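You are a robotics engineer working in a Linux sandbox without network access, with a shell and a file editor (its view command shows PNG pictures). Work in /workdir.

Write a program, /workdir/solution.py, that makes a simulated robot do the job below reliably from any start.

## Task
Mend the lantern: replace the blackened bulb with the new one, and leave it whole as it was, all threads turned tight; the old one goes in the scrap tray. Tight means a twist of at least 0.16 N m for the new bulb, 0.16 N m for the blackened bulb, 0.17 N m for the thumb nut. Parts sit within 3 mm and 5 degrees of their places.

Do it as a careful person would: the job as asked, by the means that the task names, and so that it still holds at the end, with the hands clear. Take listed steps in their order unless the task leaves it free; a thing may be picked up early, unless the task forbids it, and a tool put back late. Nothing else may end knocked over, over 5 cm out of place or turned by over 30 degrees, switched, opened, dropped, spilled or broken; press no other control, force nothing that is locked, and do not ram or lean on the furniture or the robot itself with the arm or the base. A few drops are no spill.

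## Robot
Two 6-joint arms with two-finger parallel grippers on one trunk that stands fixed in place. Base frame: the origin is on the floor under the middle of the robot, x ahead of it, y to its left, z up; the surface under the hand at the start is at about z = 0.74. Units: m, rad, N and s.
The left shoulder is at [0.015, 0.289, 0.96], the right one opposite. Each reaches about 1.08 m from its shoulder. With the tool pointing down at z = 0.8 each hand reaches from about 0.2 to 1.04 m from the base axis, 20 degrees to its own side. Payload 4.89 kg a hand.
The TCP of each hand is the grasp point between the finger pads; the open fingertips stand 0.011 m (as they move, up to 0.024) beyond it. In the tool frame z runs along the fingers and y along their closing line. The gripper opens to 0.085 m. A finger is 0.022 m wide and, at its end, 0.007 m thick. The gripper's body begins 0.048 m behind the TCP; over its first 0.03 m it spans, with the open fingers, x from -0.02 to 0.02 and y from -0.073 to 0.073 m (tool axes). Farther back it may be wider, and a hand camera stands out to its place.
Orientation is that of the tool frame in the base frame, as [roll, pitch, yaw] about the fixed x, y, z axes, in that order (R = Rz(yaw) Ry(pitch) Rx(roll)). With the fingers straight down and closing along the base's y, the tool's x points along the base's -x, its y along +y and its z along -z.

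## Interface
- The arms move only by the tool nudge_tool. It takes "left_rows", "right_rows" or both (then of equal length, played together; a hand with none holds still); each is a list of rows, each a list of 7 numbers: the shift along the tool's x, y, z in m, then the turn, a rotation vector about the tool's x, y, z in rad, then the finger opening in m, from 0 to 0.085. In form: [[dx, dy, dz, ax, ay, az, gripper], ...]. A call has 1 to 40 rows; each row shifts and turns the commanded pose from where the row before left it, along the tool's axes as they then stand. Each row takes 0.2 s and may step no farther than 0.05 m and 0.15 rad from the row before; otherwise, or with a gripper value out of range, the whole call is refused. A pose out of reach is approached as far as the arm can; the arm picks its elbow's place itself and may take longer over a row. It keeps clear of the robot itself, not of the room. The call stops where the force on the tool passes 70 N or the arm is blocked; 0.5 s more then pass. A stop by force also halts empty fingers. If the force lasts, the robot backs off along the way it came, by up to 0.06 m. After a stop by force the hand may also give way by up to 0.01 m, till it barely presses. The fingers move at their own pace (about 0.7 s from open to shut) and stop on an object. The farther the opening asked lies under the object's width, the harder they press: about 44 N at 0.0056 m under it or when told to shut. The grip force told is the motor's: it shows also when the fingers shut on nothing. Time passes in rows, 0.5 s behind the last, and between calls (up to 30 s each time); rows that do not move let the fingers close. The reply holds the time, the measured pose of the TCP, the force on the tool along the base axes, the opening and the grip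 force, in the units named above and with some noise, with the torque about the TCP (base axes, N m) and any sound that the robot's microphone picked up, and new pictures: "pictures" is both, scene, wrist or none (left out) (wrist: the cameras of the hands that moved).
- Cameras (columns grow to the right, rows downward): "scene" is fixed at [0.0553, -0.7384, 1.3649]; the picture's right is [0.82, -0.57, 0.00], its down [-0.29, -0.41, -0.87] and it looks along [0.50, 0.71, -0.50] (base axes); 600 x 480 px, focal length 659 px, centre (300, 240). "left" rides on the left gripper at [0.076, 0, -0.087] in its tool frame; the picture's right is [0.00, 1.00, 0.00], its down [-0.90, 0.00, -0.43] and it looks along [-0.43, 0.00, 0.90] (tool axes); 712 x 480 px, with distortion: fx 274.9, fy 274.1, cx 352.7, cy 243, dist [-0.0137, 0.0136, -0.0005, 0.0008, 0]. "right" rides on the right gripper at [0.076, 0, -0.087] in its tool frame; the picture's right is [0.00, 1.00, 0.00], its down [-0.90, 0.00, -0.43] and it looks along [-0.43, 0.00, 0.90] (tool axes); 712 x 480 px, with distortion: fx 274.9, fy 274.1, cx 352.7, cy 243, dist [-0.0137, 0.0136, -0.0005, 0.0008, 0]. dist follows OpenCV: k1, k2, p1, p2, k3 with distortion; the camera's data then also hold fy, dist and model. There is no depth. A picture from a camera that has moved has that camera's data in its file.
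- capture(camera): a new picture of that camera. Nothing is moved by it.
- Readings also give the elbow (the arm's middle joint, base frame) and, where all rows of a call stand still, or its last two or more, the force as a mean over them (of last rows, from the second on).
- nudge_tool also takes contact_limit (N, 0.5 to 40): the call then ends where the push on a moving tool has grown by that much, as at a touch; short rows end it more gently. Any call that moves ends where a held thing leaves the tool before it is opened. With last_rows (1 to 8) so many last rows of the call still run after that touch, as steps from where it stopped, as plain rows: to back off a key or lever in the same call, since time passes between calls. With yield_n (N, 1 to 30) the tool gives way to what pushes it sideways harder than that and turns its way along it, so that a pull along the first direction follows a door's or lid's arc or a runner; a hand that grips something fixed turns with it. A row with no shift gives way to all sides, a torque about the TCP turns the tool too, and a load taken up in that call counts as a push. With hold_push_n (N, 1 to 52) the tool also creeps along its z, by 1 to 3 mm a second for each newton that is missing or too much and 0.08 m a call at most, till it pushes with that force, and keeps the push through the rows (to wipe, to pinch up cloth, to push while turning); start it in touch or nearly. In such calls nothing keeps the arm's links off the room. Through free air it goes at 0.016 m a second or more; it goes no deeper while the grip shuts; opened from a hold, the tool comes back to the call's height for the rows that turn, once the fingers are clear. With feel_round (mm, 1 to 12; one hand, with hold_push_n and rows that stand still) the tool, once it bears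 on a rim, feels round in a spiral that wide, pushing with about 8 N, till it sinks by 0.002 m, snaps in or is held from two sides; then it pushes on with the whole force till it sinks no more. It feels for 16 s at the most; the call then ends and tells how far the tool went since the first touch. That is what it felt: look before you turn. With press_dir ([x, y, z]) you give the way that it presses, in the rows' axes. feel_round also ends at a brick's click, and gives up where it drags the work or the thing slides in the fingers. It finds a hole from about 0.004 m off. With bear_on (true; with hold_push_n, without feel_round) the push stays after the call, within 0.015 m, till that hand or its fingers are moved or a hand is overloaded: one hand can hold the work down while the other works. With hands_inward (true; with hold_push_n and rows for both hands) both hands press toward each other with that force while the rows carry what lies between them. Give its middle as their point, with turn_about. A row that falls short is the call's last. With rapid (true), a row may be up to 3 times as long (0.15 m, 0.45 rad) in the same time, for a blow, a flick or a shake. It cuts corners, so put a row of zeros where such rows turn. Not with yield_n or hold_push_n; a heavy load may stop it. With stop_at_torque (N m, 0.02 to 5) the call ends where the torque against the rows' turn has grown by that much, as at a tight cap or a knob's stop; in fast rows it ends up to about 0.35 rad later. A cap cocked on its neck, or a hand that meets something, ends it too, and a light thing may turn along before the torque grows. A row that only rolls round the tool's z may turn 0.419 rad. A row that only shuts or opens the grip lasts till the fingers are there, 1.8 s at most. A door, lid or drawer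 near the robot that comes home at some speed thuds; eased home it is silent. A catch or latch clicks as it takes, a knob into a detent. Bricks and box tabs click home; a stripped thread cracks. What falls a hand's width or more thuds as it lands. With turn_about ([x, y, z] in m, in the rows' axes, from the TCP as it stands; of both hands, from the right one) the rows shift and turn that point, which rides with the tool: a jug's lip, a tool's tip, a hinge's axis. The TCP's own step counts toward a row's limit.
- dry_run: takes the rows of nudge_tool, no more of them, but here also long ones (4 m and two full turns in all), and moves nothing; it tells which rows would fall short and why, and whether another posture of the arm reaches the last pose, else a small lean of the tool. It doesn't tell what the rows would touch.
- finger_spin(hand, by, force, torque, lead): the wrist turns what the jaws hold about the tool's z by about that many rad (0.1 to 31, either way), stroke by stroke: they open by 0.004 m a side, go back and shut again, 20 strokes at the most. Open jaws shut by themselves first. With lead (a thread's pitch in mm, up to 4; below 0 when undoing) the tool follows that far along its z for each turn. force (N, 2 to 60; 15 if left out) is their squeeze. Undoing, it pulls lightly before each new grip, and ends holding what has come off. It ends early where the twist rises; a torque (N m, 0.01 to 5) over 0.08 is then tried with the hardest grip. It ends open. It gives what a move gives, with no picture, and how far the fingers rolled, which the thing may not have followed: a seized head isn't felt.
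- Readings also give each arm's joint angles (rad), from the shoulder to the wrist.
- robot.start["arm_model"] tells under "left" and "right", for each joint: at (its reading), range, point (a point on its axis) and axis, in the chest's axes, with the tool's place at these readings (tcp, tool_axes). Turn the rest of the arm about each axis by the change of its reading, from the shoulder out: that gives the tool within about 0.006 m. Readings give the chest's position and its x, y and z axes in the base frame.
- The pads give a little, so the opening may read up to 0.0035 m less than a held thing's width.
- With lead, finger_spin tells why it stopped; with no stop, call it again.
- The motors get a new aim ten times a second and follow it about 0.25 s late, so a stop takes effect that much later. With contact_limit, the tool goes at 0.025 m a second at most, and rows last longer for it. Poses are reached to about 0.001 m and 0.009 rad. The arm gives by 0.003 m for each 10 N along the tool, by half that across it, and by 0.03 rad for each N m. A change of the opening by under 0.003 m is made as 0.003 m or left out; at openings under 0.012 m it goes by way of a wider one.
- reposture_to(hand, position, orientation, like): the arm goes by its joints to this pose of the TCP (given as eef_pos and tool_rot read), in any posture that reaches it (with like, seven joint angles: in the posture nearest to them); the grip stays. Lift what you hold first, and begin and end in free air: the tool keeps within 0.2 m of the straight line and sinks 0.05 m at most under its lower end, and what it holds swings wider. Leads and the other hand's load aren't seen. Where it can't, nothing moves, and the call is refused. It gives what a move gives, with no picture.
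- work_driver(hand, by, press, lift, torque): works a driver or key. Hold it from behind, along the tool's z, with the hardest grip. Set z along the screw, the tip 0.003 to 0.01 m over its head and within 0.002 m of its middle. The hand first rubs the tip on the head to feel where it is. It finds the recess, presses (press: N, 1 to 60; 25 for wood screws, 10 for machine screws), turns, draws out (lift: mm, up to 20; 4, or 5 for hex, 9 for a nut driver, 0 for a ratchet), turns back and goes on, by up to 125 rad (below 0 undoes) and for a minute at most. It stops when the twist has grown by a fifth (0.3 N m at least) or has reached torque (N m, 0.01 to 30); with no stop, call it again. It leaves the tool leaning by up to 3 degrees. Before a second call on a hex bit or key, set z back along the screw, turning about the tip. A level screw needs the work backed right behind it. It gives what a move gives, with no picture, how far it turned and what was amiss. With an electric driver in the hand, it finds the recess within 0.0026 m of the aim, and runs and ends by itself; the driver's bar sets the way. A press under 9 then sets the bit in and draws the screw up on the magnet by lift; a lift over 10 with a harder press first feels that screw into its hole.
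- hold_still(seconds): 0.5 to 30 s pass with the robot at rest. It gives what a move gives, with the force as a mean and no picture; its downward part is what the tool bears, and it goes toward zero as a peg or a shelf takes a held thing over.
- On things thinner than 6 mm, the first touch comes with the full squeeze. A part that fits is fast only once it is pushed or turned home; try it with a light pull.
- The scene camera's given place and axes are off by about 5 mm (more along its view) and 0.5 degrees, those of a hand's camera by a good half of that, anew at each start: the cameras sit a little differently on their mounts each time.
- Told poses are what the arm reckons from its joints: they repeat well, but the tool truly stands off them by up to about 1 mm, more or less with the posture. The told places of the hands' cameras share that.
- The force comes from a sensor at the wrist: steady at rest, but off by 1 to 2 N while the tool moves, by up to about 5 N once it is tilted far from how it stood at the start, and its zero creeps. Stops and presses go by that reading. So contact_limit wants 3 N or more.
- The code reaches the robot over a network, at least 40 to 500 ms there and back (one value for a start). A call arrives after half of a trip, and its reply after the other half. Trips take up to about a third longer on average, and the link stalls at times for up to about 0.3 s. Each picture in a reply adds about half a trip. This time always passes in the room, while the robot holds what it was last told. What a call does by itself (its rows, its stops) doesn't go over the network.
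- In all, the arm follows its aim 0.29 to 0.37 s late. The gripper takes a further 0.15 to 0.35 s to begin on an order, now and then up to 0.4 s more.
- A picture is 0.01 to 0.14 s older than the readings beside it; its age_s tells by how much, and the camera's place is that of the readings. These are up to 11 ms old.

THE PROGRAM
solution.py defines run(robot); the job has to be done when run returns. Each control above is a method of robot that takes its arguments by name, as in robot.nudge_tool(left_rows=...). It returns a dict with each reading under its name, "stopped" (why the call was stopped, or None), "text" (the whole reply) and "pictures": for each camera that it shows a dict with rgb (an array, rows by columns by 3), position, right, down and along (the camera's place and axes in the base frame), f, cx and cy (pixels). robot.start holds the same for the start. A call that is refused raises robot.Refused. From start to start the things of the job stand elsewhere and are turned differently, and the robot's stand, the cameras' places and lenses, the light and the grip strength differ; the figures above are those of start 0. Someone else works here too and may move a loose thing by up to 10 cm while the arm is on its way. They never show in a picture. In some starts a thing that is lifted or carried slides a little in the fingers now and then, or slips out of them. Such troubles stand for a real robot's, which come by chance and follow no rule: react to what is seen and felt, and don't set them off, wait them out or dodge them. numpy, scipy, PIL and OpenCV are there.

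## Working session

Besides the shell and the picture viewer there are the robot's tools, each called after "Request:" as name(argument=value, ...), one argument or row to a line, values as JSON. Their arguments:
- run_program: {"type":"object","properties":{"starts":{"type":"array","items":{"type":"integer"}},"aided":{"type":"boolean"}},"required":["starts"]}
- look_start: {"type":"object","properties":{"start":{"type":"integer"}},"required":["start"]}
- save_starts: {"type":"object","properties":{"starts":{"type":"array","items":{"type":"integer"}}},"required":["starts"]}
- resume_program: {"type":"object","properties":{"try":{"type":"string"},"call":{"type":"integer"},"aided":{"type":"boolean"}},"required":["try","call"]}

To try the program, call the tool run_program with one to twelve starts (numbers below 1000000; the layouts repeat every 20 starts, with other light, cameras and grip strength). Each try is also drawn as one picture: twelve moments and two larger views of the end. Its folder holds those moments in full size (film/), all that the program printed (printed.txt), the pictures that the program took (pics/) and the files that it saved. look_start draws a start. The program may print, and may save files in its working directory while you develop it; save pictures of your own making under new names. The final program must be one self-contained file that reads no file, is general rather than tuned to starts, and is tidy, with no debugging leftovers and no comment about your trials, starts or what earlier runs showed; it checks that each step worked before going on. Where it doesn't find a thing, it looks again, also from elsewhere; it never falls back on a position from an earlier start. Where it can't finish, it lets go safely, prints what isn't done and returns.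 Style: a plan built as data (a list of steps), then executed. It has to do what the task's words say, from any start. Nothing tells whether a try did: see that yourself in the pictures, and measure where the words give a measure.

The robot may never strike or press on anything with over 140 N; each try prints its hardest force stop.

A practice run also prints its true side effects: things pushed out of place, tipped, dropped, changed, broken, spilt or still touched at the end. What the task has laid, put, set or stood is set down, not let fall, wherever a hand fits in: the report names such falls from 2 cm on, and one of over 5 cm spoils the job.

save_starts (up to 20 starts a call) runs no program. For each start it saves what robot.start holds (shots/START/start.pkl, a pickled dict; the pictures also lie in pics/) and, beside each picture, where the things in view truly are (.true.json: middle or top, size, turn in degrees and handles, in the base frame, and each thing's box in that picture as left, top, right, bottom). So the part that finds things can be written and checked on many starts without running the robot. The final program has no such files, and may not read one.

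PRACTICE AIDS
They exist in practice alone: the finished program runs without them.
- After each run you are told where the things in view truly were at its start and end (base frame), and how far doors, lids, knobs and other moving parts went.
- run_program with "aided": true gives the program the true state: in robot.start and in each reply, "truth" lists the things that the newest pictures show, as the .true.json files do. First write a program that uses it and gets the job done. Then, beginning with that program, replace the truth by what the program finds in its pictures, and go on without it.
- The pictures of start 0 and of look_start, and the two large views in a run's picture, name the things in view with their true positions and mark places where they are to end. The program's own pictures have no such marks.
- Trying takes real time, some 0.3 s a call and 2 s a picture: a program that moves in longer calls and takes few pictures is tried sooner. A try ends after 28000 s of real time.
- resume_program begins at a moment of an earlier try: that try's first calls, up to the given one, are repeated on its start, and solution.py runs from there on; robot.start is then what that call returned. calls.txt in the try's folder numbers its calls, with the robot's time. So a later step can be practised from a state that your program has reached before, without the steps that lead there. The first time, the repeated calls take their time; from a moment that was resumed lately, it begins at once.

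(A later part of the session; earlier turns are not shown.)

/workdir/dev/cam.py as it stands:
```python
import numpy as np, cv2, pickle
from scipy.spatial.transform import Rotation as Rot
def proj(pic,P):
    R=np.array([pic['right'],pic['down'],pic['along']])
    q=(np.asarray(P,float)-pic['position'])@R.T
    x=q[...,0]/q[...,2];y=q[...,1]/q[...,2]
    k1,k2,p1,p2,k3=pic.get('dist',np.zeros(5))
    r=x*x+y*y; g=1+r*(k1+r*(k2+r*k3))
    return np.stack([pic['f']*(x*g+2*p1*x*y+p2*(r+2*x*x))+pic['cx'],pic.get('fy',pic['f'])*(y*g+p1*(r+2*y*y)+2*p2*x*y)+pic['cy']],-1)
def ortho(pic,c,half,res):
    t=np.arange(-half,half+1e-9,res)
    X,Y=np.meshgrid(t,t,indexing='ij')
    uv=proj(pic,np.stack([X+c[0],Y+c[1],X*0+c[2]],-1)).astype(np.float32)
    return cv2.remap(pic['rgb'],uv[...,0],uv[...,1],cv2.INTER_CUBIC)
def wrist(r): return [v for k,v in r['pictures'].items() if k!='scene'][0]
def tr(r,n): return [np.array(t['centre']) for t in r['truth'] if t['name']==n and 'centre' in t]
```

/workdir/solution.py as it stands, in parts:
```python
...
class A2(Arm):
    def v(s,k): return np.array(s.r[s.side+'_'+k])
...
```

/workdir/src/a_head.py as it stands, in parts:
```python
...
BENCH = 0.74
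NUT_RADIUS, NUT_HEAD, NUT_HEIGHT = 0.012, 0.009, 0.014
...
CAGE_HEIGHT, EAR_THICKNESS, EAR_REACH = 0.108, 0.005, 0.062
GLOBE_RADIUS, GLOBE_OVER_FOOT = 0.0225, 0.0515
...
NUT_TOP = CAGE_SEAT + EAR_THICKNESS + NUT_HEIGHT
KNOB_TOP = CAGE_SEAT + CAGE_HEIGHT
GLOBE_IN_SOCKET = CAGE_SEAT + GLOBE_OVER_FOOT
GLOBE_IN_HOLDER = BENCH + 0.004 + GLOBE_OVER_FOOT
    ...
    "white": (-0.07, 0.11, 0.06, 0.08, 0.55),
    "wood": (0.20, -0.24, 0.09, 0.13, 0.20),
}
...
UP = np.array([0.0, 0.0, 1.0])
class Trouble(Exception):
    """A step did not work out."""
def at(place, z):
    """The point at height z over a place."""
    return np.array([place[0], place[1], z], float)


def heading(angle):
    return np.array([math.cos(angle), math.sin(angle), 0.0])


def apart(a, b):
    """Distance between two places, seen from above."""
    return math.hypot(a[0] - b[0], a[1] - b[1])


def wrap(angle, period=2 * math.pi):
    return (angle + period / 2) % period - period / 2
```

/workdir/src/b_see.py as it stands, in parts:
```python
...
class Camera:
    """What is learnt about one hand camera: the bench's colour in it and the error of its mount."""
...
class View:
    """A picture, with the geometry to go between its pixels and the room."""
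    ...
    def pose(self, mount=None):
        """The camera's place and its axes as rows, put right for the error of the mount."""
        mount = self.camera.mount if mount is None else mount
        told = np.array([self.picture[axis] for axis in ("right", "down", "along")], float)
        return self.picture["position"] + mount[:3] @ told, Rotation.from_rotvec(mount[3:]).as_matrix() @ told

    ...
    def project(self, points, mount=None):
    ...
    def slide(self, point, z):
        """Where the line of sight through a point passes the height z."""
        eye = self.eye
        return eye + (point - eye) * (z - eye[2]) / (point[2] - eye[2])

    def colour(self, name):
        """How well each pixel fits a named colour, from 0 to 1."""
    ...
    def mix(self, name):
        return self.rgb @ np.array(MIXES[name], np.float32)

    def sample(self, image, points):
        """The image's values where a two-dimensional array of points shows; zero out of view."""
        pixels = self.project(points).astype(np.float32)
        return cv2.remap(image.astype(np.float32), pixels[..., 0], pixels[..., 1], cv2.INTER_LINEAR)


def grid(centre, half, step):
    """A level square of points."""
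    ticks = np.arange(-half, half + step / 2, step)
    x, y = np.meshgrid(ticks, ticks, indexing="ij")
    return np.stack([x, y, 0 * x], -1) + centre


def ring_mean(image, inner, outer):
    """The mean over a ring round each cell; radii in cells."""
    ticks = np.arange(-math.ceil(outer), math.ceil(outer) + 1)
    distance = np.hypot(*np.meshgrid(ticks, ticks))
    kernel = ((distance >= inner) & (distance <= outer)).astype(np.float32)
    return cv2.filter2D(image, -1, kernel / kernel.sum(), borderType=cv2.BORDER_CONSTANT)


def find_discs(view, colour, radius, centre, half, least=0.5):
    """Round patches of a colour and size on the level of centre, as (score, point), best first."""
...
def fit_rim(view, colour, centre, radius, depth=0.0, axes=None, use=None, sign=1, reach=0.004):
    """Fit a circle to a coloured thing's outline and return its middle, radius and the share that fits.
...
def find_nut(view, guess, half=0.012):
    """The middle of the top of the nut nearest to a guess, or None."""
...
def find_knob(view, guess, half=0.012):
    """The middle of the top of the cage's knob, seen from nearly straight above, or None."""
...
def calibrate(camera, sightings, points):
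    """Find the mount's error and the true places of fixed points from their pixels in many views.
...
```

```bash
cd /workdir && cat >> src/b_see.py <<'E'

def find_ear_holes(view, middle, z, half):
    """The two holes of the cage's ears near a place, or None."""
    step = 0.0005
    points = grid(at(middle, z), EAR_REACH + half + 0.01, step)
    patch = view.sample(view.mix("red"), points)
    ring = ring_mean(patch, 9, 13)
    score = (ring - ring_mean(patch, 0, 6)) / (abs(ring) + 0.03)
    score *= ring_mean(view.sample(view.colour("red"), points), 10, 13) > 0.75
    peaks = (score == ndimage.maximum_filter(score, 15)) & (score > 0.35)
    holes = sorted(zip(score[peaks], points[peaks]), key=lambda item: -item[0])[:40]
    pairs = [(score_a + score_b, a, b) for i, (score_a, a) in enumerate(holes) for score_b, b in holes[:i]
             if abs(apart(a, b) - 2 * EAR_REACH) < 0.008 and apart((a + b) / 2, middle) < half]
    if not pairs:
        return None
    _, a, b = max(pairs, key=lambda item: item[0])
    return [fit_rim(view, "red", hole, 0.0035, sign=-1, reach=0.0016)[0] for hole in (a, b)]


def fit_globe(view, colour, guess):
    """The middle of a bulb's globe, its distance taken from its apparent size, or None."""
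    sight = (guess - view.eye) / np.linalg.norm(guess - view.eye)
    across = np.cross(sight, view.pose()[1][1])
    across /= np.linalg.norm(across)
    neck = sight * sight[2] - UP
    centre, radius, share = fit_rim(view, colour, guess, GLOBE_RADIUS, axes=[across, np.cross(sight, across)],
                                    use=lambda outward: outward @ neck < 0.4, reach=0.007)
    if share < 0.4 or abs(radius - GLOBE_RADIUS) > 0.005:
        return None
    ray = centre - view.eye
    return view.eye + ray * GLOBE_RADIUS / radius * math.hypot(1, radius / np.linalg.norm(ray))


def find_new_bulb(view, guess, half):
    """The middle of the new bulb's globe as it stands in its holder, or None."""
    for _, point in find_discs(view, "white", GLOBE_RADIUS, at(guess, GLOBE_IN_HOLDER), half):
        wood = view.sample(view.colour("wood"), grid(at(point, BENCH + 0.02), 0.06, 0.003)).mean()
        globe = fit_globe(view, "white", point) if wood > 0.05 else None
        if globe is not None:
            return view.slide(globe, GLOBE_IN_HOLDER)
    return None


def find_tray(view, guess, half):
    """The middle of the yellow tray, or None."""
    step = 0.002
    points = grid(at(guess, BENCH + 0.03), half + 0.1, step)
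    yellow = ndimage.binary_opening(view.sample(view.colour("yellow"), points) > 0.4, iterations=2)
    labels, count = ndimage.label(ndimage.binary_closing(yellow, iterations=2))
    if not count:
        return None
    cells = np.argwhere(labels == 1 + np.bincount(labels.ravel())[1:].argmax())
    middle, sides, _ = cv2.minAreaRect(cells.astype(np.float32))
    if min(sides) * step < 0.07:
        return None
    return points[0, 0] + at(middle, 0) * step


class BenchMap:
    """How far each place of the bench is from anything that is not bare bench."""
    STEP, HALF = 0.004, 0.32

    def __init__(self, view, centre):
        self.points = grid(at(centre, BENCH), self.HALF, self.STEP)
        bare = view.sample(np.maximum(view.colour("bench"), view.colour("tape")), self.points) > 0.3
        taken = ndimage.binary_opening(~bare, np.ones((2, 2)))
        self.room = ndimage.distance_transform_edt(np.pad(~taken, 1))[1:-1, 1:-1] * self.STEP

    def distance(self, place):
        return np.linalg.norm(self.points[..., :2] - np.asarray(place)[:2], axis=-1)

    def reserve(self, place, radius):
        self.room = np.minimum(self.room, self.distance(place) - radius)

    def room_at(self, offset):
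        """The room at an offset from each place."""
        return ndimage.shift(self.room, -offset[:2] / self.STEP, order=1)

E
sed -i 's/^    "wood": (0.20, -0.24, 0.09, 0.13, 0.20),/&\n    "tape": (0.04, -0.32, 0.06, 0.32, 0.50),/' src/a_head.py
cat > src/c_move.py <<'E'

# ---------------------------------------------------------------- moving

ROW_SHIFT, ROW_TURN, ROW_ROLL = 0.04, 0.14, 0.418
SHUT, WIDE_OPEN = 0.0, 0.085
FINGERS_DOWN = np.diag([-1.0, 1.0, -1.0])


class Dropped(Trouble):
    """What the hand held is gone."""


def attitude(yaw, lean=(0.0, 0.0, 0.0)):
    """The tool's axes with the fingers down, turned by yaw and then leant by a rotation vector."""
    return Rotation.from_rotvec(lean).as_matrix() @ Rotation.from_euler("z", yaw).as_matrix() @ FINGERS_DOWN


class Hand:
    """One arm with its gripper and camera. At yaw 0 the camera is on the robot's side of the fingers."""

    def __init__(self, robot, side):
        self.robot, self.side = robot, side
        self.reading = robot.start
        self.opening = WIDE_OPEN
        self.camera = None

    def read(self, name):
        return np.array(self.reading[f"{self.side}_{name}"], float)

    @property
    def position(self):
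        return self.read("eef_pos")

    @property
    def axes(self):
        return Rotation.from_euler("xyz", self.read("tool_rot")).as_matrix()

    @property
    def lean(self):
        tip = np.cross(-UP, self.axes[:, 2])
        size = np.linalg.norm(tip)
        return tip * math.atan2(size, -self.axes[2, 2]) / max(size, 1e-9)

    @property
    def yaw(self):
        upright = Rotation.from_rotvec(-self.lean).as_matrix() @ self.axes
        return math.atan2(-upright[1, 0], -upright[0, 0])

    @property
    def width(self):
        return float(self.read("grip_width"))

    @property
    def twist(self):
        """The torque that resists a clockwise turn."""
        return float(self.read("moment")[2])

    def play(self, rows, **options):
        """Run rows; True where a touch or a torque that was asked for ended them."""
        for first in range(0, len(rows), 40):
            part = [[float(value) for value in row] for row in rows[first:first + 40]]
            self.reading = self.robot.nudge_tool(**{f"{self.side}_rows": part}, pictures="none", **options)
            self.opening = part[-1][6]
            why = self.reading["stopped"]
            if not why:
                continue
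            if "left the tool" in why or "shut on nothing" in why:
                raise Dropped(why)
            if "as much as was asked" in why or "amount asked" in why:
                return True
            raise Trouble(why)
        return False

    def rows_to(self, position, yaw, lean=(0.0, 0.0, 0.0), step=ROW_SHIFT):
        """Rows along the straight line from the present pose."""
        shift, yaw_0, lean_0, axes = position - self.position, self.yaw, self.lean, self.axes
        turn = math.hypot(yaw - yaw_0, np.linalg.norm(lean - lean_0))
        count = max(1, math.ceil(np.linalg.norm(shift) / step), math.ceil(turn / ROW_TURN))
        rows = []
        for share in np.arange(1, count + 1) / count:
            ahead = attitude(yaw_0 + share * (yaw - yaw_0), lean_0 + share * (lean - lean_0))
            rows.append([*(shift @ axes / count), *Rotation.from_matrix(axes.T @ ahead).as_rotvec(), self.opening])
            axes = ahead
        return rows

    def move(self, position, yaw=None, lean=(0.0, 0.0, 0.0), opening=None, touch=None):
        """Go to a pose; with touch (N), slowly, and True where something was met on the way."""
        self.opening = self.opening if opening is None else opening
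        rows = self.rows_to(position, self.yaw if yaw is None else yaw, np.array(lean))
        met = self.play(rows, contact_limit=touch) if touch else self.play(rows)
        if not met and np.linalg.norm(self.position - position) > 0.012:
            raise Trouble("the hand did not get to where it was sent")
        return met

    def settle(self, position, yaw, lean=(0.0, 0.0, 0.0)):
        """Go to a pose in free air and take out what is left of the error."""
        for _ in range(3):
            self.move(position, yaw, lean)
            if np.linalg.norm(self.position - position) < 0.0003:
                break

    def travel(self, position, yaw, over, opening=None):
        """Go up to the height over, across, and down to a pose."""
        if self.position[2] < over - 0.005:
            self.move(at(self.position, over), lean=self.lean)
        if position[2] < over - 0.005:
            self.move(at(position, over), yaw, opening=opening)
        self.move(position, yaw, opening=opening)

    def grip(self, opening):
        self.play([[0, 0, 0, 0, 0, 0, opening]])

    def rest(self):
        self.grip(self.opening)

    def look(self):
        self.reading = self.robot.capture(camera=self.side)
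        picture = self.reading["pictures"][self.side]
        self.camera = self.camera or Camera(picture)
        return View(picture, self.camera)


def roll_rows(angle, pitch, opening, fast=True):
    """Rows that turn about the tool's axis, clockwise from above, and follow a thread's pitch."""
    count = math.ceil(abs(angle) / (ROW_ROLL if fast else ROW_TURN))
    return [[0, 0, pitch * angle / count / (2 * math.pi), 0, 0, angle / count, opening]] * count


def push_row(distance, opening):
    return [0, 0, distance, 0, 0, 0, opening]

E
cat > src/d_job.py <<'E'

# ---------------------------------------------------------------- threads

@dataclass
class Thread:
    """A part on its thread, and how the hand works it."""
    name: str
    axis: np.ndarray    # the hand's place when it grips the seated part
    yaw: float          # the middle of the arc that the hand has room for
    arc: float
    pitch: float
    run: float          # how far the part rises before it comes free
    width: float
    opening: float
    turned_out: float = 0.0


SEATING_TWIST, TIGHT_TWIST, ENOUGH_TWIST = 0.13, 0.28, 0.21
PULL = 0.0022


def grip_and_turn(hand, thread, rise, angle, after=(), **options):
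    """From open jaws: line up with the thread, shut, and turn."""
    start = thread.yaw + math.copysign(thread.arc / 2, angle)
    rows = hand.rows_to(thread.axis + rise * UP, start) + [push_row(0, SHUT)]
    rows += roll_rows(angle, thread.pitch, SHUT, fast=thread.pitch < 0.002) + list(after)
    stopped = hand.play(rows, **options)
    if abs(hand.width - thread.width) > 0.004:
        raise Trouble(f"the jaws did not close on the {thread.name}")
    return stopped


def let_go_and_return(hand, thread, direction, before=()):
    """Open the jaws and roll back to the start of the arc."""
    back = hand.yaw - (thread.yaw + direction * thread.arc / 2)
    hand.play([*before, push_row(0, thread.opening), *roll_rows(back, 0, thread.opening)])


def unscrew(hand, thread):
    """Turn a part off its thread, stroke by stroke; ends holding it."""
    turned = 0.0
    while turned * thread.pitch / (2 * math.pi) < 2 * thread.run:
        rise = float(np.clip(turned * thread.pitch / (2 * math.pi) - 0.001, 0, thread.run - 0.002))
        grip_and_turn(hand, thread, rise, -thread.arc, after=[push_row(-PULL, SHUT)])
        turned += thread.arc
        held_at = thread.axis[2] + rise + thread.arc * thread.pitch / (2 * math.pi)
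        if hand.position[2] - held_at > PULL / 2 and not hand.move(hand.position + 0.004 * UP, touch=5):
            thread.turned_out += turned
            return
        let_go_and_return(hand, thread, -1, before=[push_row(PULL, SHUT)])
    raise Trouble(f"the {thread.name} does not come off")


def mean_twist(hand):
    readings = [hand.twist]
    for _ in range(2):
        hand.rest()
        readings.append(hand.twist)
    return float(np.mean(readings))


def start_thread(hand, thread):
    """With the held part resting on its thread at the start of the arc, turn it till it holds a pull."""
    for _ in range(math.ceil(3 * math.pi / thread.arc)):
        height = hand.position[2]
        hand.play([push_row(0.001, SHUT), *roll_rows(thread.arc, thread.pitch, SHUT, fast=False)], stop_at_torque=0.2)
        pressed = hand.position[2]
        hand.play([push_row(-0.001 - PULL, SHUT)])
        caught = hand.position[2] - pressed < PULL / 2
        note("start_thread", height, pressed, hand.position[2], caught)  #dev
        hand.play([push_row(PULL, SHUT)])
        let_go_and_return(hand, thread, 1)
        if caught:
            return pressed - thread.axis[2]
        hand.play(hand.rows_to(at(thread.axis, pressed), thread.yaw + thread.arc / 2) + [push_row(0, SHUT)])
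    raise Trouble(f"the {thread.name} does not catch its thread")


def screw_home(hand, thread, rise):
    """Turn a started part down till it is tight; ends with open jaws and returns how far it turned."""
    turned, end = 0.0, thread.yaw - thread.arc / 2
    while turned * thread.pitch / (2 * math.pi) < 2 * thread.run:
        zero = hand.twist
        height = max(0.0, rise - turned * thread.pitch / (2 * math.pi))
        seated = grip_and_turn(hand, thread, height, thread.arc, stop_at_torque=SEATING_TWIST)
        twist = mean_twist(hand) - zero if seated or hand.twist - zero > SEATING_TWIST else 0.0
        while (seated or twist > 0.08) and twist < TIGHT_TWIST and hand.yaw > end + 0.02:
            angle = min(hand.yaw - end, float(np.clip((TIGHT_TWIST - twist) / 0.8, 0.03, 0.12)))
            hand.play(roll_rows(angle, thread.pitch, SHUT))
            twist = mean_twist(hand) - zero
            note("tighten", round(twist, 3))  #dev
        turned += thread.yaw + thread.arc / 2 - hand.yaw
        if twist >= TIGHT_TWIST:
            hand.grip(thread.opening)
            note("tight", twist, zero, mean_twist(hand), turned, thread.turned_out)  #dev
            return turned
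        let_go_and_return(hand, thread, 1)
    raise Trouble(f"the {thread.name} does not get tight")


# ---------------------------------------------------------------- the job

CAMERA_OUT = 0.076
NUT_GRIP = 0.0125    # of the TCP over a nut's top
KNOB_GRIP = 0.013    # over the knob's top
GLOBE_GRIP = 0.0075  # over the middle of a globe
CLEAR = KNOB_TOP + 0.05


class Job:
    """What is known about the work, and the steps that do it."""

    def __init__(self, robot):
        self.hands = {side: Hand(robot, side) for side in ("left", "right")}
        self.hand = None
        self.centre = None
        self.turn = 0.0
        self.nuts, self.socket = [], None
        self.parked = {}

    def use_hand_for(self, place):
        side, other = ("left", "right") if place[1] > 0.015 else ("right", "left")
        if self.hand is not self.hands[side]:
            self.hands[other].move(np.array([0.42, 0.5 if other == "left" else -0.5, 1.1]), 0.0)
            self.hand = self.hands[side]

    def look_down_on(self, place, z, yaw=0.0, opening=None):
        """A picture with the camera straight over a place."""
        self.hand.travel(at(place, z) + CAMERA_OUT * heading(yaw), yaw, min(z, CLEAR), opening)
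        return self.hand.look()

    def survey(self):
        self.hand.travel(at(self.centre, 1.08) - [0.1, 0, 0], 0.0, CLEAR, WIDE_OPEN)
        return self.hand.look()

    def find_lantern(self):
        between = sum(hand.position for hand in self.hands.values()) / 2
        self.use_hand_for(between)
        for ahead, aside in ((0.5, 0.0), (0.5, 0.15), (0.5, -0.15), (0.62, 0.0), (0.38, 0.0)):
            self.hand.move(np.array([ahead, between[1] + aside, 1.08]), 0.0)
            nuts = find_lantern(self.hand.look(), self.hand.position + [0.1, 0, 0], 0.3)
            if nuts:
                self.centre = at((nuts[0] + nuts[1]) / 2, BENCH)
                self.use_hand_for(self.centre)
                return
        raise Trouble("the lantern is nowhere to be seen")

    def measure_lantern(self):
        hand = self.hand
        view = self.look_down_on(self.centre, 0.96)
        nuts = find_lantern(view, self.centre, 0.1)
        if not nuts:
            raise Trouble("the lantern is not where it seemed to be")
        points = {0: nuts[0], 1: nuts[1], "knob": at((nuts[0] + nuts[1]) / 2, KNOB_TOP)}
        self.turn = math.atan2(nuts[1][0] - nuts[0][0], nuts[0][1] - nuts[1][1])
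        sightings = []

        def sight(view, *names):
            for name in names:
                point = (find_knob if name == "knob" else find_nut)(view, points[name])
                note("sight", name, point)  #dev
                if point is not None:
                    sightings.append((view, name, view.project(point)))

        sight(view, 0, 1, "knob")
        hand.move(at(points["knob"], CLEAR), 0.0)
        sight(hand.look(), 0, 1)
        for index, yaw in ((0, self.turn - math.pi / 2), (1, self.turn + math.pi / 2)):
            sight(self.look_down_on(points["knob"], 0.95, yaw), 0, 1, "knob")
            for z, swing in ((0.85, -0.55), (0.82, 0.55)):
                hand.travel(at(points[index], z), yaw + swing, CLEAR if z > 0.83 else z, opening=0.045)
                sight(hand.look(), index)
        points, misfit = calibrate(hand.camera, sightings, points)
        note("calibrated", len(sightings), misfit, points, hand.camera.mount)  #dev
        if len(sightings) < 10 or misfit > 1.0:
            raise Trouble("the pictures of the lantern do not agree")
        self.centre = at((points[0] + points[1] + points["knob"]) / 3, BENCH)
        self.turn = math.atan2(points[1][0] - points[0][0], points[0][1] - points[1][1])
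        for side in (1, -1):
            stud = self.centre + side * EAR_REACH * heading(self.turn + math.pi / 2)
            self.nuts.append(Thread("thumb nut", at(stud, NUT_TOP + NUT_GRIP), self.turn - side * math.pi / 2,
                                    arc=1.25, pitch=0.001, run=0.006, width=0.024, opening=0.033))
        self.socket = Thread("bulb", at(self.centre, GLOBE_IN_SOCKET + GLOBE_GRIP), self.turn,
                             arc=2.4, pitch=0.0036, run=0.009, width=0.044, opening=0.058)

    def choose_places(self):
        bench = BenchMap(self.survey(), self.centre)
        away = bench.distance(self.centre)
        best = None
        for yaw in np.radians([0, 30, -30, 60, -60, 90]):
            ear = EAR_REACH * heading(self.turn + yaw + math.pi / 2)
            room = np.minimum(bench.room - 0.042, np.minimum(bench.room_at(ear), bench.room_at(-ear)) - 0.014)
            score = np.minimum(room, 0.025) - 0.1 * away - 0.004 * abs(yaw) - (room < 0.008)
            if best is None or score.max() > best[0]:
                best = score.max(), bench.points.reshape(-1, 3)[score.argmax()], self.turn + yaw, ear
        self.parked["cage"] = best[1], best[2]
        bench.reserve(best[1], 0.055)
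        bench.reserve(best[1] + best[3], 0.015)
        bench.reserve(best[1] - best[3], 0.015)
        for index, nut in enumerate(self.nuts):
            score = np.minimum(bench.room, 0.045) - 0.08 * bench.distance(nut.axis) - (bench.room < 0.028) - (away < 0.135)
            self.parked[index] = bench.points.reshape(-1, 3)[score.argmax()]
            bench.reserve(self.parked[index], 0.015)
        note("places", self.parked)  #dev

    def held_nut(self, depth):
        guess = self.hand.position - depth * UP
        top = find_nut(self.hand.look(), guess, 0.008)
        note("held nut", None if top is None else (top - self.hand.position) @ self.hand.axes * 1000)  #dev
        return top

    def take_nut_off(self, index):
        hand, nut = self.hand, self.nuts[index]
        hand.travel(nut.axis + 0.02 * UP, nut.yaw - nut.arc / 2, CLEAR, nut.opening)
        if hand.move(nut.axis, touch=6):
            raise Trouble("the fingers met something beside the nut")
        for swing in (0.6, -0.6):  #dev
            hand.settle(nut.axis, nut.yaw + swing); p0, f0 = hand.position, hand.read("force"); hand.grip(SHUT); hand.rest()  #dev
            note("probe", (p0 - nut.axis) * 1000, (hand.position - p0) @ hand.axes * 1000, (hand.read("force") - f0) @ hand.axes)  #dev
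            hand.grip(nut.opening)  #dev
        unscrew(hand, nut)
        hand.move(at(hand.position, nut.axis[2] + 0.025), touch=8)
        self.held_nut(NUT_GRIP - 0.001)
        place = self.parked[index]
        hand.travel(at(place, BENCH + 0.04), 0.0, CLEAR)
        self.held_nut(NUT_GRIP - 0.001)
        hand.move(at(place, BENCH + 0.015), touch=4)
        hand.grip(0.04)
        hand.move(at(place, BENCH + 0.09))
        note("parked nut", find_nut(hand.look(), at(place, BENCH + NUT_HEIGHT)))  #dev

    def held_cage(self):
        hand = self.hand
        view = hand.look()
        z = hand.position[2] - KNOB_GRIP - CAGE_HEIGHT + EAR_THICKNESS / 2
        holes = find_ear_holes(view, hand.position, z, 0.03)
        if holes is None:
            raise Trouble("the cage's ears do not show")
        a, b = sorted(holes, key=lambda hole: -hole @ hand.axes[:, 1])
        offset, turn = (a + b) / 2 - hand.position, wrap(math.atan2(b[0] - a[0], a[1] - b[1]) - hand.yaw)
        note("held cage", offset @ hand.axes * 1000, math.degrees(turn), apart(a, b))  #dev
        return offset, turn

    def take_cage_off(self):
        hand = self.hand
        hand.travel(at(self.centre, KNOB_TOP + 0.04), self.turn, CLEAR, 0.045)
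        hand.move(at(self.centre, KNOB_TOP + KNOB_GRIP), touch=6)
        hand.settle(at(self.centre, KNOB_TOP + KNOB_GRIP), self.turn)
        hand.grip(SHUT)
        self.held_cage()
        if hand.move(at(self.centre, KNOB_TOP + KNOB_GRIP + 0.03), touch=15):
            raise Trouble("the cage sticks")
        over = KNOB_TOP + KNOB_GRIP + 0.09
        hand.move(at(self.centre, over))
        self.held_cage()
        place, yaw = self.parked["cage"]
        down = BENCH + CAGE_HEIGHT + KNOB_GRIP
        hand.travel(at(place, down + 0.015), yaw, over)
        self.held_cage()
        hand.move(at(place, down - 0.01), touch=5)
        hand.grip(0.045)
        hand.move(at(place, CLEAR))

    def take_bulb_out(self):
        hand, socket = self.hand, self.socket
        tray = find_tray(self.survey(), self.centre, 0.3)
        hand.travel(socket.axis + 0.04 * UP, socket.yaw - socket.arc / 2, CLEAR, socket.opening)
        if hand.move(socket.axis, touch=6):
            raise Trouble("the fingers met something beside the bulb")
        unscrew(hand, socket)
        hand.move(at(hand.position, 0.87), touch=8)
        hand.look()
        tray = find_tray(self.look_down_on(tray, CLEAR), tray, 0.12)
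        note("tray", tray)  #dev
        hand.move(at(tray, CLEAR))
        hand.move(at(tray, 0.825))
        hand.look()
        hand.move(at(tray, 0.78), touch=4)
        hand.grip(0.06)
        hand.move(at(tray, CLEAR))
        hand.look()

    def held_bulb(self):
        hand = self.hand
        globe = fit_globe(hand.look(), "white", hand.position - GLOBE_GRIP * UP)
        note("held bulb", None if globe is None else (globe - hand.position) @ hand.axes * 1000)  #dev
        return globe

    def put_bulb_in(self):
        hand, socket = self.hand, self.socket
        globe = find_new_bulb(self.survey(), self.centre, 0.3)
        note("new bulb", globe)  #dev
        globe = find_new_bulb(self.look_down_on(globe, CLEAR), globe, 0.12)
        note("new bulb", globe)  #dev
        hand.travel(globe + 0.055 * UP, 0.0, CLEAR, 0.065)
        globe = find_new_bulb(hand.look(), globe, 0.12)
        note("new bulb", globe)  #dev
        hand.move(globe + GLOBE_GRIP * UP, touch=6)
        hand.settle(globe + GLOBE_GRIP * UP, 0.0)
        hand.grip(SHUT)
        self.held_bulb()
        hand.move(globe + 0.04 * UP)
        self.held_bulb()
        start = socket.yaw + socket.arc / 2
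        hand.travel(socket.axis + 0.035 * UP, start, CLEAR)
        hand.settle(socket.axis + 0.035 * UP, start)
        self.held_bulb()
        hand.move(socket.axis, touch=4)
        note("bulb touch", (hand.position - socket.axis) * 1000)  #dev
        screw_home(hand, socket, start_thread(hand, socket))
        hand.move(at(self.centre, CLEAR))
        hand.look()

    def put_cage_on(self):
        hand = self.hand
        place, yaw = self.parked["cage"]
        view = self.look_down_on(place, 0.96, yaw, 0.045)
        holes = find_ear_holes(view, place, BENCH + EAR_THICKNESS / 2, 0.12)
        a, b = holes
        place, yaw = (a + b) / 2, yaw + wrap(math.atan2(b[0] - a[0], a[1] - b[1]) - yaw, math.pi)
        note("cage", place, yaw, apart(a, b), find_knob(view, at(place, BENCH + CAGE_HEIGHT)))  #dev
        down = BENCH + CAGE_HEIGHT + KNOB_GRIP
        hand.travel(at(place, down + 0.025), yaw, CLEAR)
        hand.move(at(place, down), touch=6)
        hand.settle(at(place, down), yaw)
        hand.grip(SHUT)
        self.held_cage()
        seat = KNOB_TOP + KNOB_GRIP
        hand.travel(at(self.centre, seat + 0.09), self.turn, seat + 0.09)
        for z in (seat + 0.03, seat + 0.027):
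            offset, turn = self.held_cage()
            hand.settle(at(self.centre - offset, z), self.turn - turn)
        hand.move(at(hand.position, seat - 0.004), touch=6)
        note("cage touch", (hand.position[2] - seat) * 1000)  #dev
        self.held_cage()
        if hand.position[2] > seat + 0.002:
            raise Trouble("the cage does not go down")
        hand.grip(0.045)
        hand.move(at(self.centre, CLEAR))
        hand.look()

    def put_nut_on(self, index):
        hand, nut = self.hand, self.nuts[index]
        place = at(self.parked[index], BENCH + NUT_HEIGHT)
        top = find_nut(self.look_down_on(place, CLEAR, 0.0, 0.04), place, 0.12)
        hand.travel(top + 0.04 * UP, 0.0, CLEAR)
        top = find_nut(hand.look(), top)
        note("nut", top)  #dev
        hand.move(top + NUT_GRIP * UP, touch=6)
        hand.settle(top + NUT_GRIP * UP, 0.0)
        hand.grip(SHUT)
        depth = hand.position[2] - top[2]
        self.held_nut(depth)
        start = nut.yaw + nut.arc / 2
        hand.travel(nut.axis + 0.022 * UP, start, CLEAR)
        offset = self.held_nut(depth) - hand.position
        hand.settle(at(nut.axis - offset, nut.axis[2] + 0.02), start)
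        hand.move(at(hand.position, nut.axis[2]), touch=4)
        note("nut touch", (hand.position - nut.axis) * 1000, depth)  #dev
        if hand.position[2] > nut.axis[2] + 0.01:
            raise Trouble("the nut does not go over the stud")
        screw_home(hand, nut, start_thread(hand, nut))
        hand.move(nut.axis + 0.03 * UP)
        note("nut on", (find_nut(hand.look(), at(nut.axis, NUT_TOP)) - nut.axis) * 1000)  #dev

    def withdraw(self):
        self.survey()


PLAN = [
    ("find the lantern", Job.find_lantern),
    ("measure the lantern", Job.measure_lantern),
    ("choose where to put the parts", Job.choose_places),
    ("take the left nut off", Job.take_nut_off, 0),
    ("take the right nut off", Job.take_nut_off, 1),
    ("take the cage off", Job.take_cage_off),
    ("put the old bulb in the tray", Job.take_bulb_out),
    ("screw the new bulb in", Job.put_bulb_in),
    ("put the cage on", Job.put_cage_on),
    ("screw the left nut on", Job.put_nut_on, 0),
    ("screw the right nut on", Job.put_nut_on, 1),
    ("withdraw", Job.withdraw),
]


def run(robot):
    job = Job(robot)
    for name, step, *arguments in PLAN:
        note("STEP", name)  #dev
        try:
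            step(job, *arguments)
        except Trouble as trouble:
            print(f"Could not {name}: {trouble}")
            job.hand.look()  #dev
            job.hand.robot.capture(camera="scene")  #dev
            return
E
cat > dev/rec.py <<'E'

import pickle as _pickle, traceback as _tb
_LOG = open('log.txt', 'w'); _SHOTS = []; _N = [0]
np.set_printoptions(precision=4, suppress=True, linewidth=250)
def note(*a):
    print('#', *[round(x, 4) if isinstance(x, float) else x for x in a], file=_LOG, flush=True)
_SHORT = {'caged glass': 'C', 'new bulb': 'N', 'blackened bulb': 'O', 'thumb nut': 'n', 'scrap tray': 'T', 'bulb holder': 'H'}
class _Rec:
    def __init__(s, robot):
        s._r = robot; s.start = robot.start; s.Refused = robot.Refused; s._last = {}; s._side = 'left'
    def __getattr__(s, name):
        f = getattr(s._r, name)
        def call(**k):
            r = f(**k)
            if name == 'dry_run': return r
            _N[0] += 1
            s._side = side = 'left' if 'left_rows' in k else 'right' if 'right_rows' in k else s._side
            t = []; seen = {}
            for x in r.get('truth') or []:
                if x['name'] in _SHORT and 'centre' in x:
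                    key = _SHORT[x['name']]; v = (*[round(c * 1000) for c in x['centre']], round(x['yaw']), x['tilt'])
                    seen.setdefault(key, set()).add(v)
                    if v not in s._last.get(key, ()): t.append(key + str(v).replace(' ', ''))
            s._last.update(seen)
            opt = ' '.join(f'{a[:7]}={b}' for a, b in k.items() if not a.endswith('_rows') and a != 'pictures')
            snd = [l for l in r['text'].split('\n') if 'sound' in l or 'heard' in l]
            g = lambda n: r.get(side + '_' + n)
            p = g('eef_pos') or [0, 0, 0]
            j = lambda v: ','.join(str(x) for x in v or [])
            print(_N[0], f"t{r['time']:.0f}", name[:3], opt, j([round(x * 1000, 1) for x in p]), 'y%.2f' % wrap((g('tool_rot') or [0, 0, 0])[2] - math.pi), 'F' + j(g('force')), 'M' + j(g('moment')), 'w%s' % g('grip_width'), 'g%s' % g('grasp_force'),
                  ('STOP ' + r['stopped'].split('hand): ')[-1][:40]) if r.get('stopped') else '', *snd, *t, file=_LOG, flush=True)
            if r.get('pictures'):
                _SHOTS.append((_N[0], {a: b for a, b in r.items() if a != 'pictures'}, {c: {a: b for a, b in v.items() if a != 'rgb'} for c, v in r['pictures'].items()}))
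            return r
        return call
_run = run
def run(robot):
    try: _run(_Rec(robot))
    except Exception:
        print(_tb.format_exc()[-600:]); note(_tb.format_exc())
    _pickle.dump(_SHOTS, open('log.pkl', 'wb'))
E
cat > dev/build.sh <<'E'
#!/bin/bash
cd /workdir
if [ "$1" = dev ]; then cat src/[a-z]_*.py dev/rec.py $2 > solution.py
else cat src/[a-z]_*.py | grep -v '#dev$' > solution.py; fi
python -c "import ast;ast.parse(open('solution.py').read())" && wc -l solution.py
E
chmod +x dev/build.sh; dev/build.sh dev
cat > dev/t2.py <<'E'
import sys,pickle,time; sys.path.insert(0,'dev')
from cam import wrist,tr
exec(''.join(open(f'src/{f}.py').read() for f in ('a_head','b_see','c_move','d_job')))
note=lambda *a:None
np.set_printoptions(precision=1,suppress=True,linewidth=200)
ims=[]
for s in (1,2,3,4,5,7,8,12,14,15,17,18):
    d=dict(pickle.load(open(f'runs/005_start{s}/log.pkl','rb')))
    L=tr(d['survey'],'caged glass')[0]*[1,1,0]
    cam=Camera(wrist(d['survey']))
    V={k:View(wrist(r),cam) for k,r in d.items()}
    B=tr(d['survey'],'new bulb')[0]+[0,0,.0145];T=tr(d['survey'],'scrap tray')[0]
    e=lambda p,q: None if p is None else (p-q)*1e3
    tcp=np.array(d['lift'][[k for k in d['lift']['pictures']][0]+'_eef_pos'])
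    print(s,e(find_new_bulb(V['survey'],L,.3),B),e(find_new_bulb(V['bulb'],B,.12),B),e(fit_globe(V['lift'],'white',tcp-GLOBE_GRIP*UP),tcp),e(find_tray(V['survey'],L,.3),T))
    j=Job.__new__(Job); j.centre=at(L,BENCH); j.turn=0; j.parked={}; j.survey=lambda:V['survey']
    j.nuts=[Thread('',L+[0,sg*.062,0],0,0,0,0,0,0) for sg in (1,-1)]
    j.choose_places()
    b=BenchMap(V['survey'],L)
    im=np.dstack([V['survey'].sample(V['survey'].rgb[...,c],b.points) for c in range(3)])*160
    im[b.room<=0]*=[1,.5,1]
    im=cv2.resize(np.clip(im,0,255).astype(np.uint8),None,fx=3,fy=3)
    px=lambda p:tuple(int(v) for v in ((p-b.points[0,0])[[1,0]]/b.STEP*3+1))
    c,y=j.parked['cage']; cv2.circle(im,px(c),30,(255,0,0)); cv2.line(im,px(c+.072*heading(y+np.pi/2)),px(c-.072*heading(y+np.pi/2)),(255,0,0),3)
    for i in (0,1): cv2.circle(im,px(j.parked[i]),9,(0,0,255),2)
    ims.append(im[50:350])
cv2.imwrite('dev/v.png',np.vstack([np.hstack(ims[i*4:i*4+4]) for i in range(3)])[...,::-1])
d=dict(pickle.load(open(f'runs/007_start12/log.pkl','rb')))
for k in ('cage up','cage low','cage over','cage near'):
    r=d[k]; v=View(wrist(r),Camera(wrist(d['top no nuts'])))
E
python dev/t2.py
```

```text
916 solution.py
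1 [-1.1  2.3  0. ] [1.9 2.7 0. ] [  8.    3.3 -10.3] [-8. 10. 13.]
2 [-1.8 -3.8  0. ] [-0.4 -2.1  0. ] [  4.5  -2.6 -10.7] [-8.2  3.2 13. ]
3 [-1.1  0.2  0. ] [-1.9  0.9  0. ] [  1.5   1.8 -13.7] [-5. 11. 13.]
4 [ 0.7 -4.6  0. ] [ 0.5 -3.8  0. ] [  9.2  -2.7 -14.8] [-8.  6. 13.]
5 [-3.1 -1.8  0. ] [-1.  -2.1  0. ] [ 1.9 -0.6 -9.6] [-11.   8.  13.]
7 [ 4.  -3.8  0. ] [ 2.1 -4.1  0. ] None [-7.3  6.7 13. ]
8 [-4.  -2.1  0. ] [-3.1 -2.3  0. ] [ -1.   -1.3 -10. ] [-7.  7. 13.]
12 [-0.6  2.8  0. ] [-0.4  1.   0. ] [ 0.5  1.3 -7.5] [-9. 12. 13.]
14 [2.7 3.1 0. ] [5.5 1.5 0. ] None [-2. 10. 13.]
15 None [-1.9 -1.5  0. ] [-5.8 -1.1 -0.7] [-8.4  5.4 13. ]
17 [-0.3  2.8  0. ] [-0.   2.7  0. ] [  6.6   2.9 -10.6] [-10.   9.  13.]
18 [-5.5 -4.6  0. ] [-4.8 -4.8  0. ] None [-12.   5.  13.]
```

View /workdir/dev/v.png

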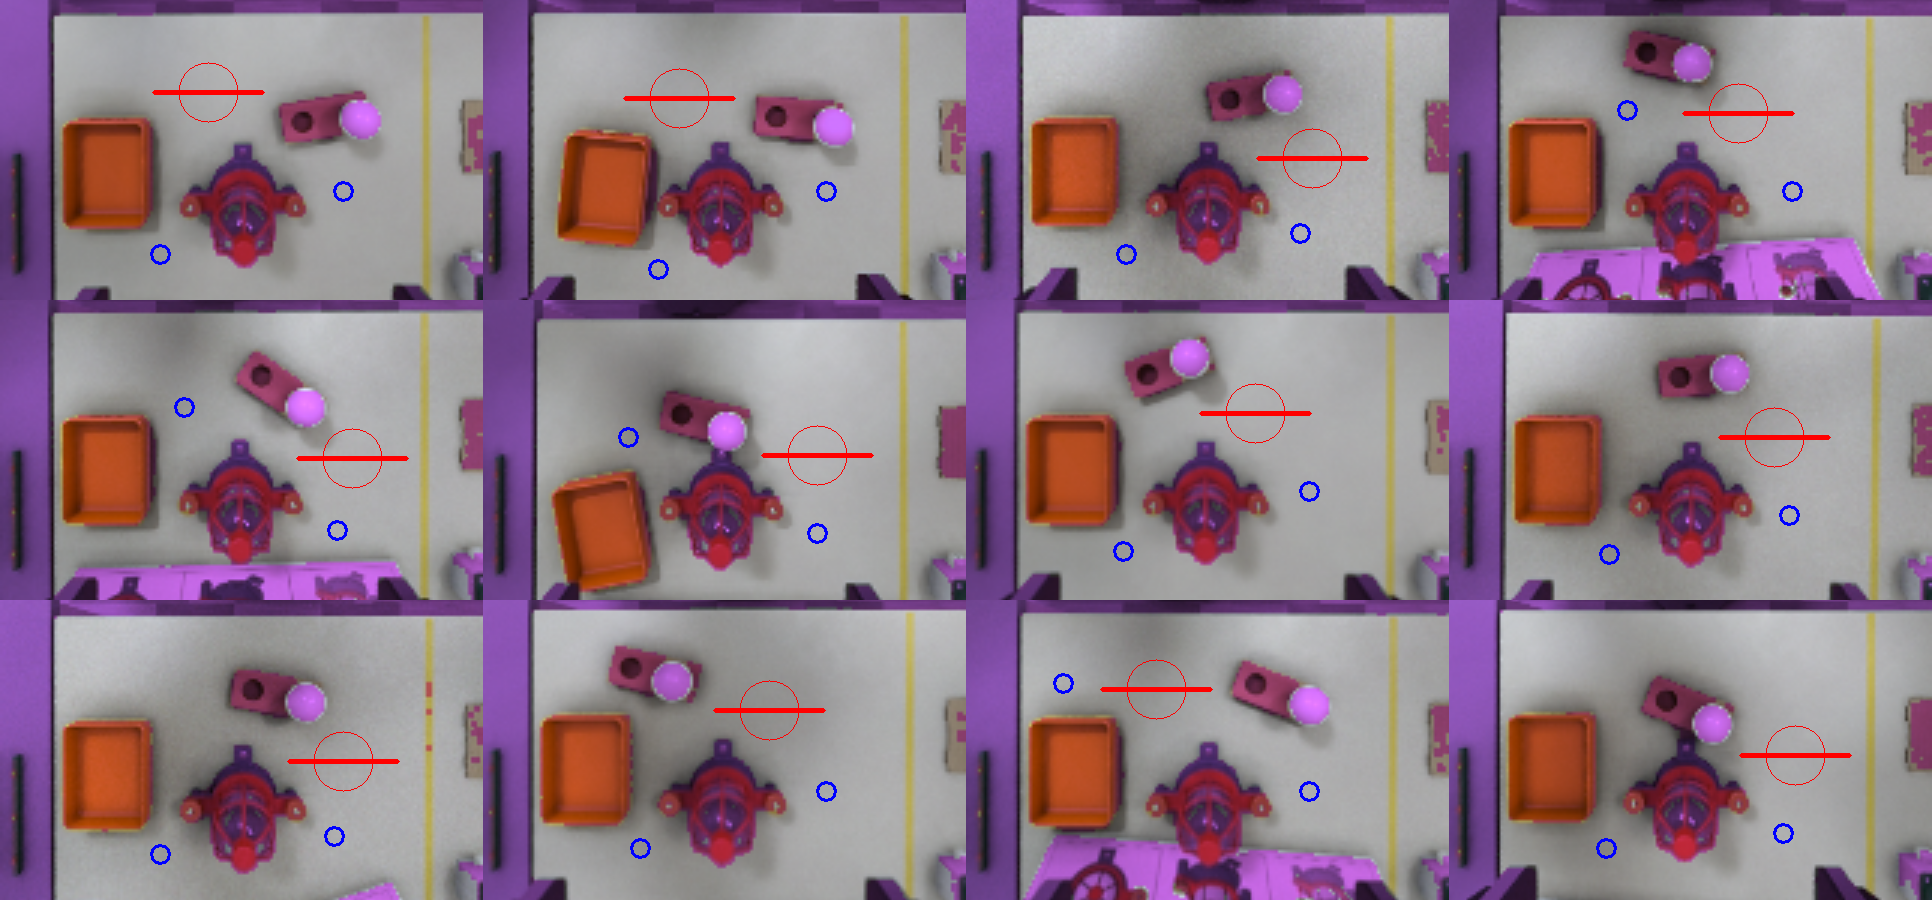

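```bash
cd /workdir && cat > dev/t3.py <<'E'
import sys,pickle,time; sys.path.insert(0,'dev')
from cam import wrist,tr
exec(''.join(open(f'src/{f}.py').read() for f in ('a_head','b_see','c_move','d_job')))
ims=[]
for s,k in ((15,'survey'),(7,'lift'),(14,'lift'),(18,'lift'),(15,'lift'),(3,'lift'),(4,'bulb')):
    d=dict(pickle.load(open(f'runs/005_start{s}/log.pkl','rb')))
    cam=Camera(wrist(d['survey'])); v=View(wrist(d[k]),cam)
    B=tr(d[k],'new bulb')[0]+[0,0,.0145]; u,w=v.project(B).astype(int); h=int(275*.045/np.linalg.norm(B-v.eye))
    c=lambda im:cv2.resize(im[w-h:w+h,u-h:u+h],(270,270))
    g=lambda im:np.dstack([im]*3)
    r,_,b=cv2.split(cv2.GaussianBlur(v.rgb,(0,0),1)+.01)
    ims.append(np.vstack([c(v.rgb*150),c(g(v.colour('white')*255)),c(g(np.log(b/r)*500+100)),c(g(v.mix('white')*700+100))]))
cv2.imwrite('dev/v.png',np.clip(np.hstack(ims),0,255).astype(np.uint8)[...,::-1])
E
python dev/t3.py
```

```text
(no output)
```

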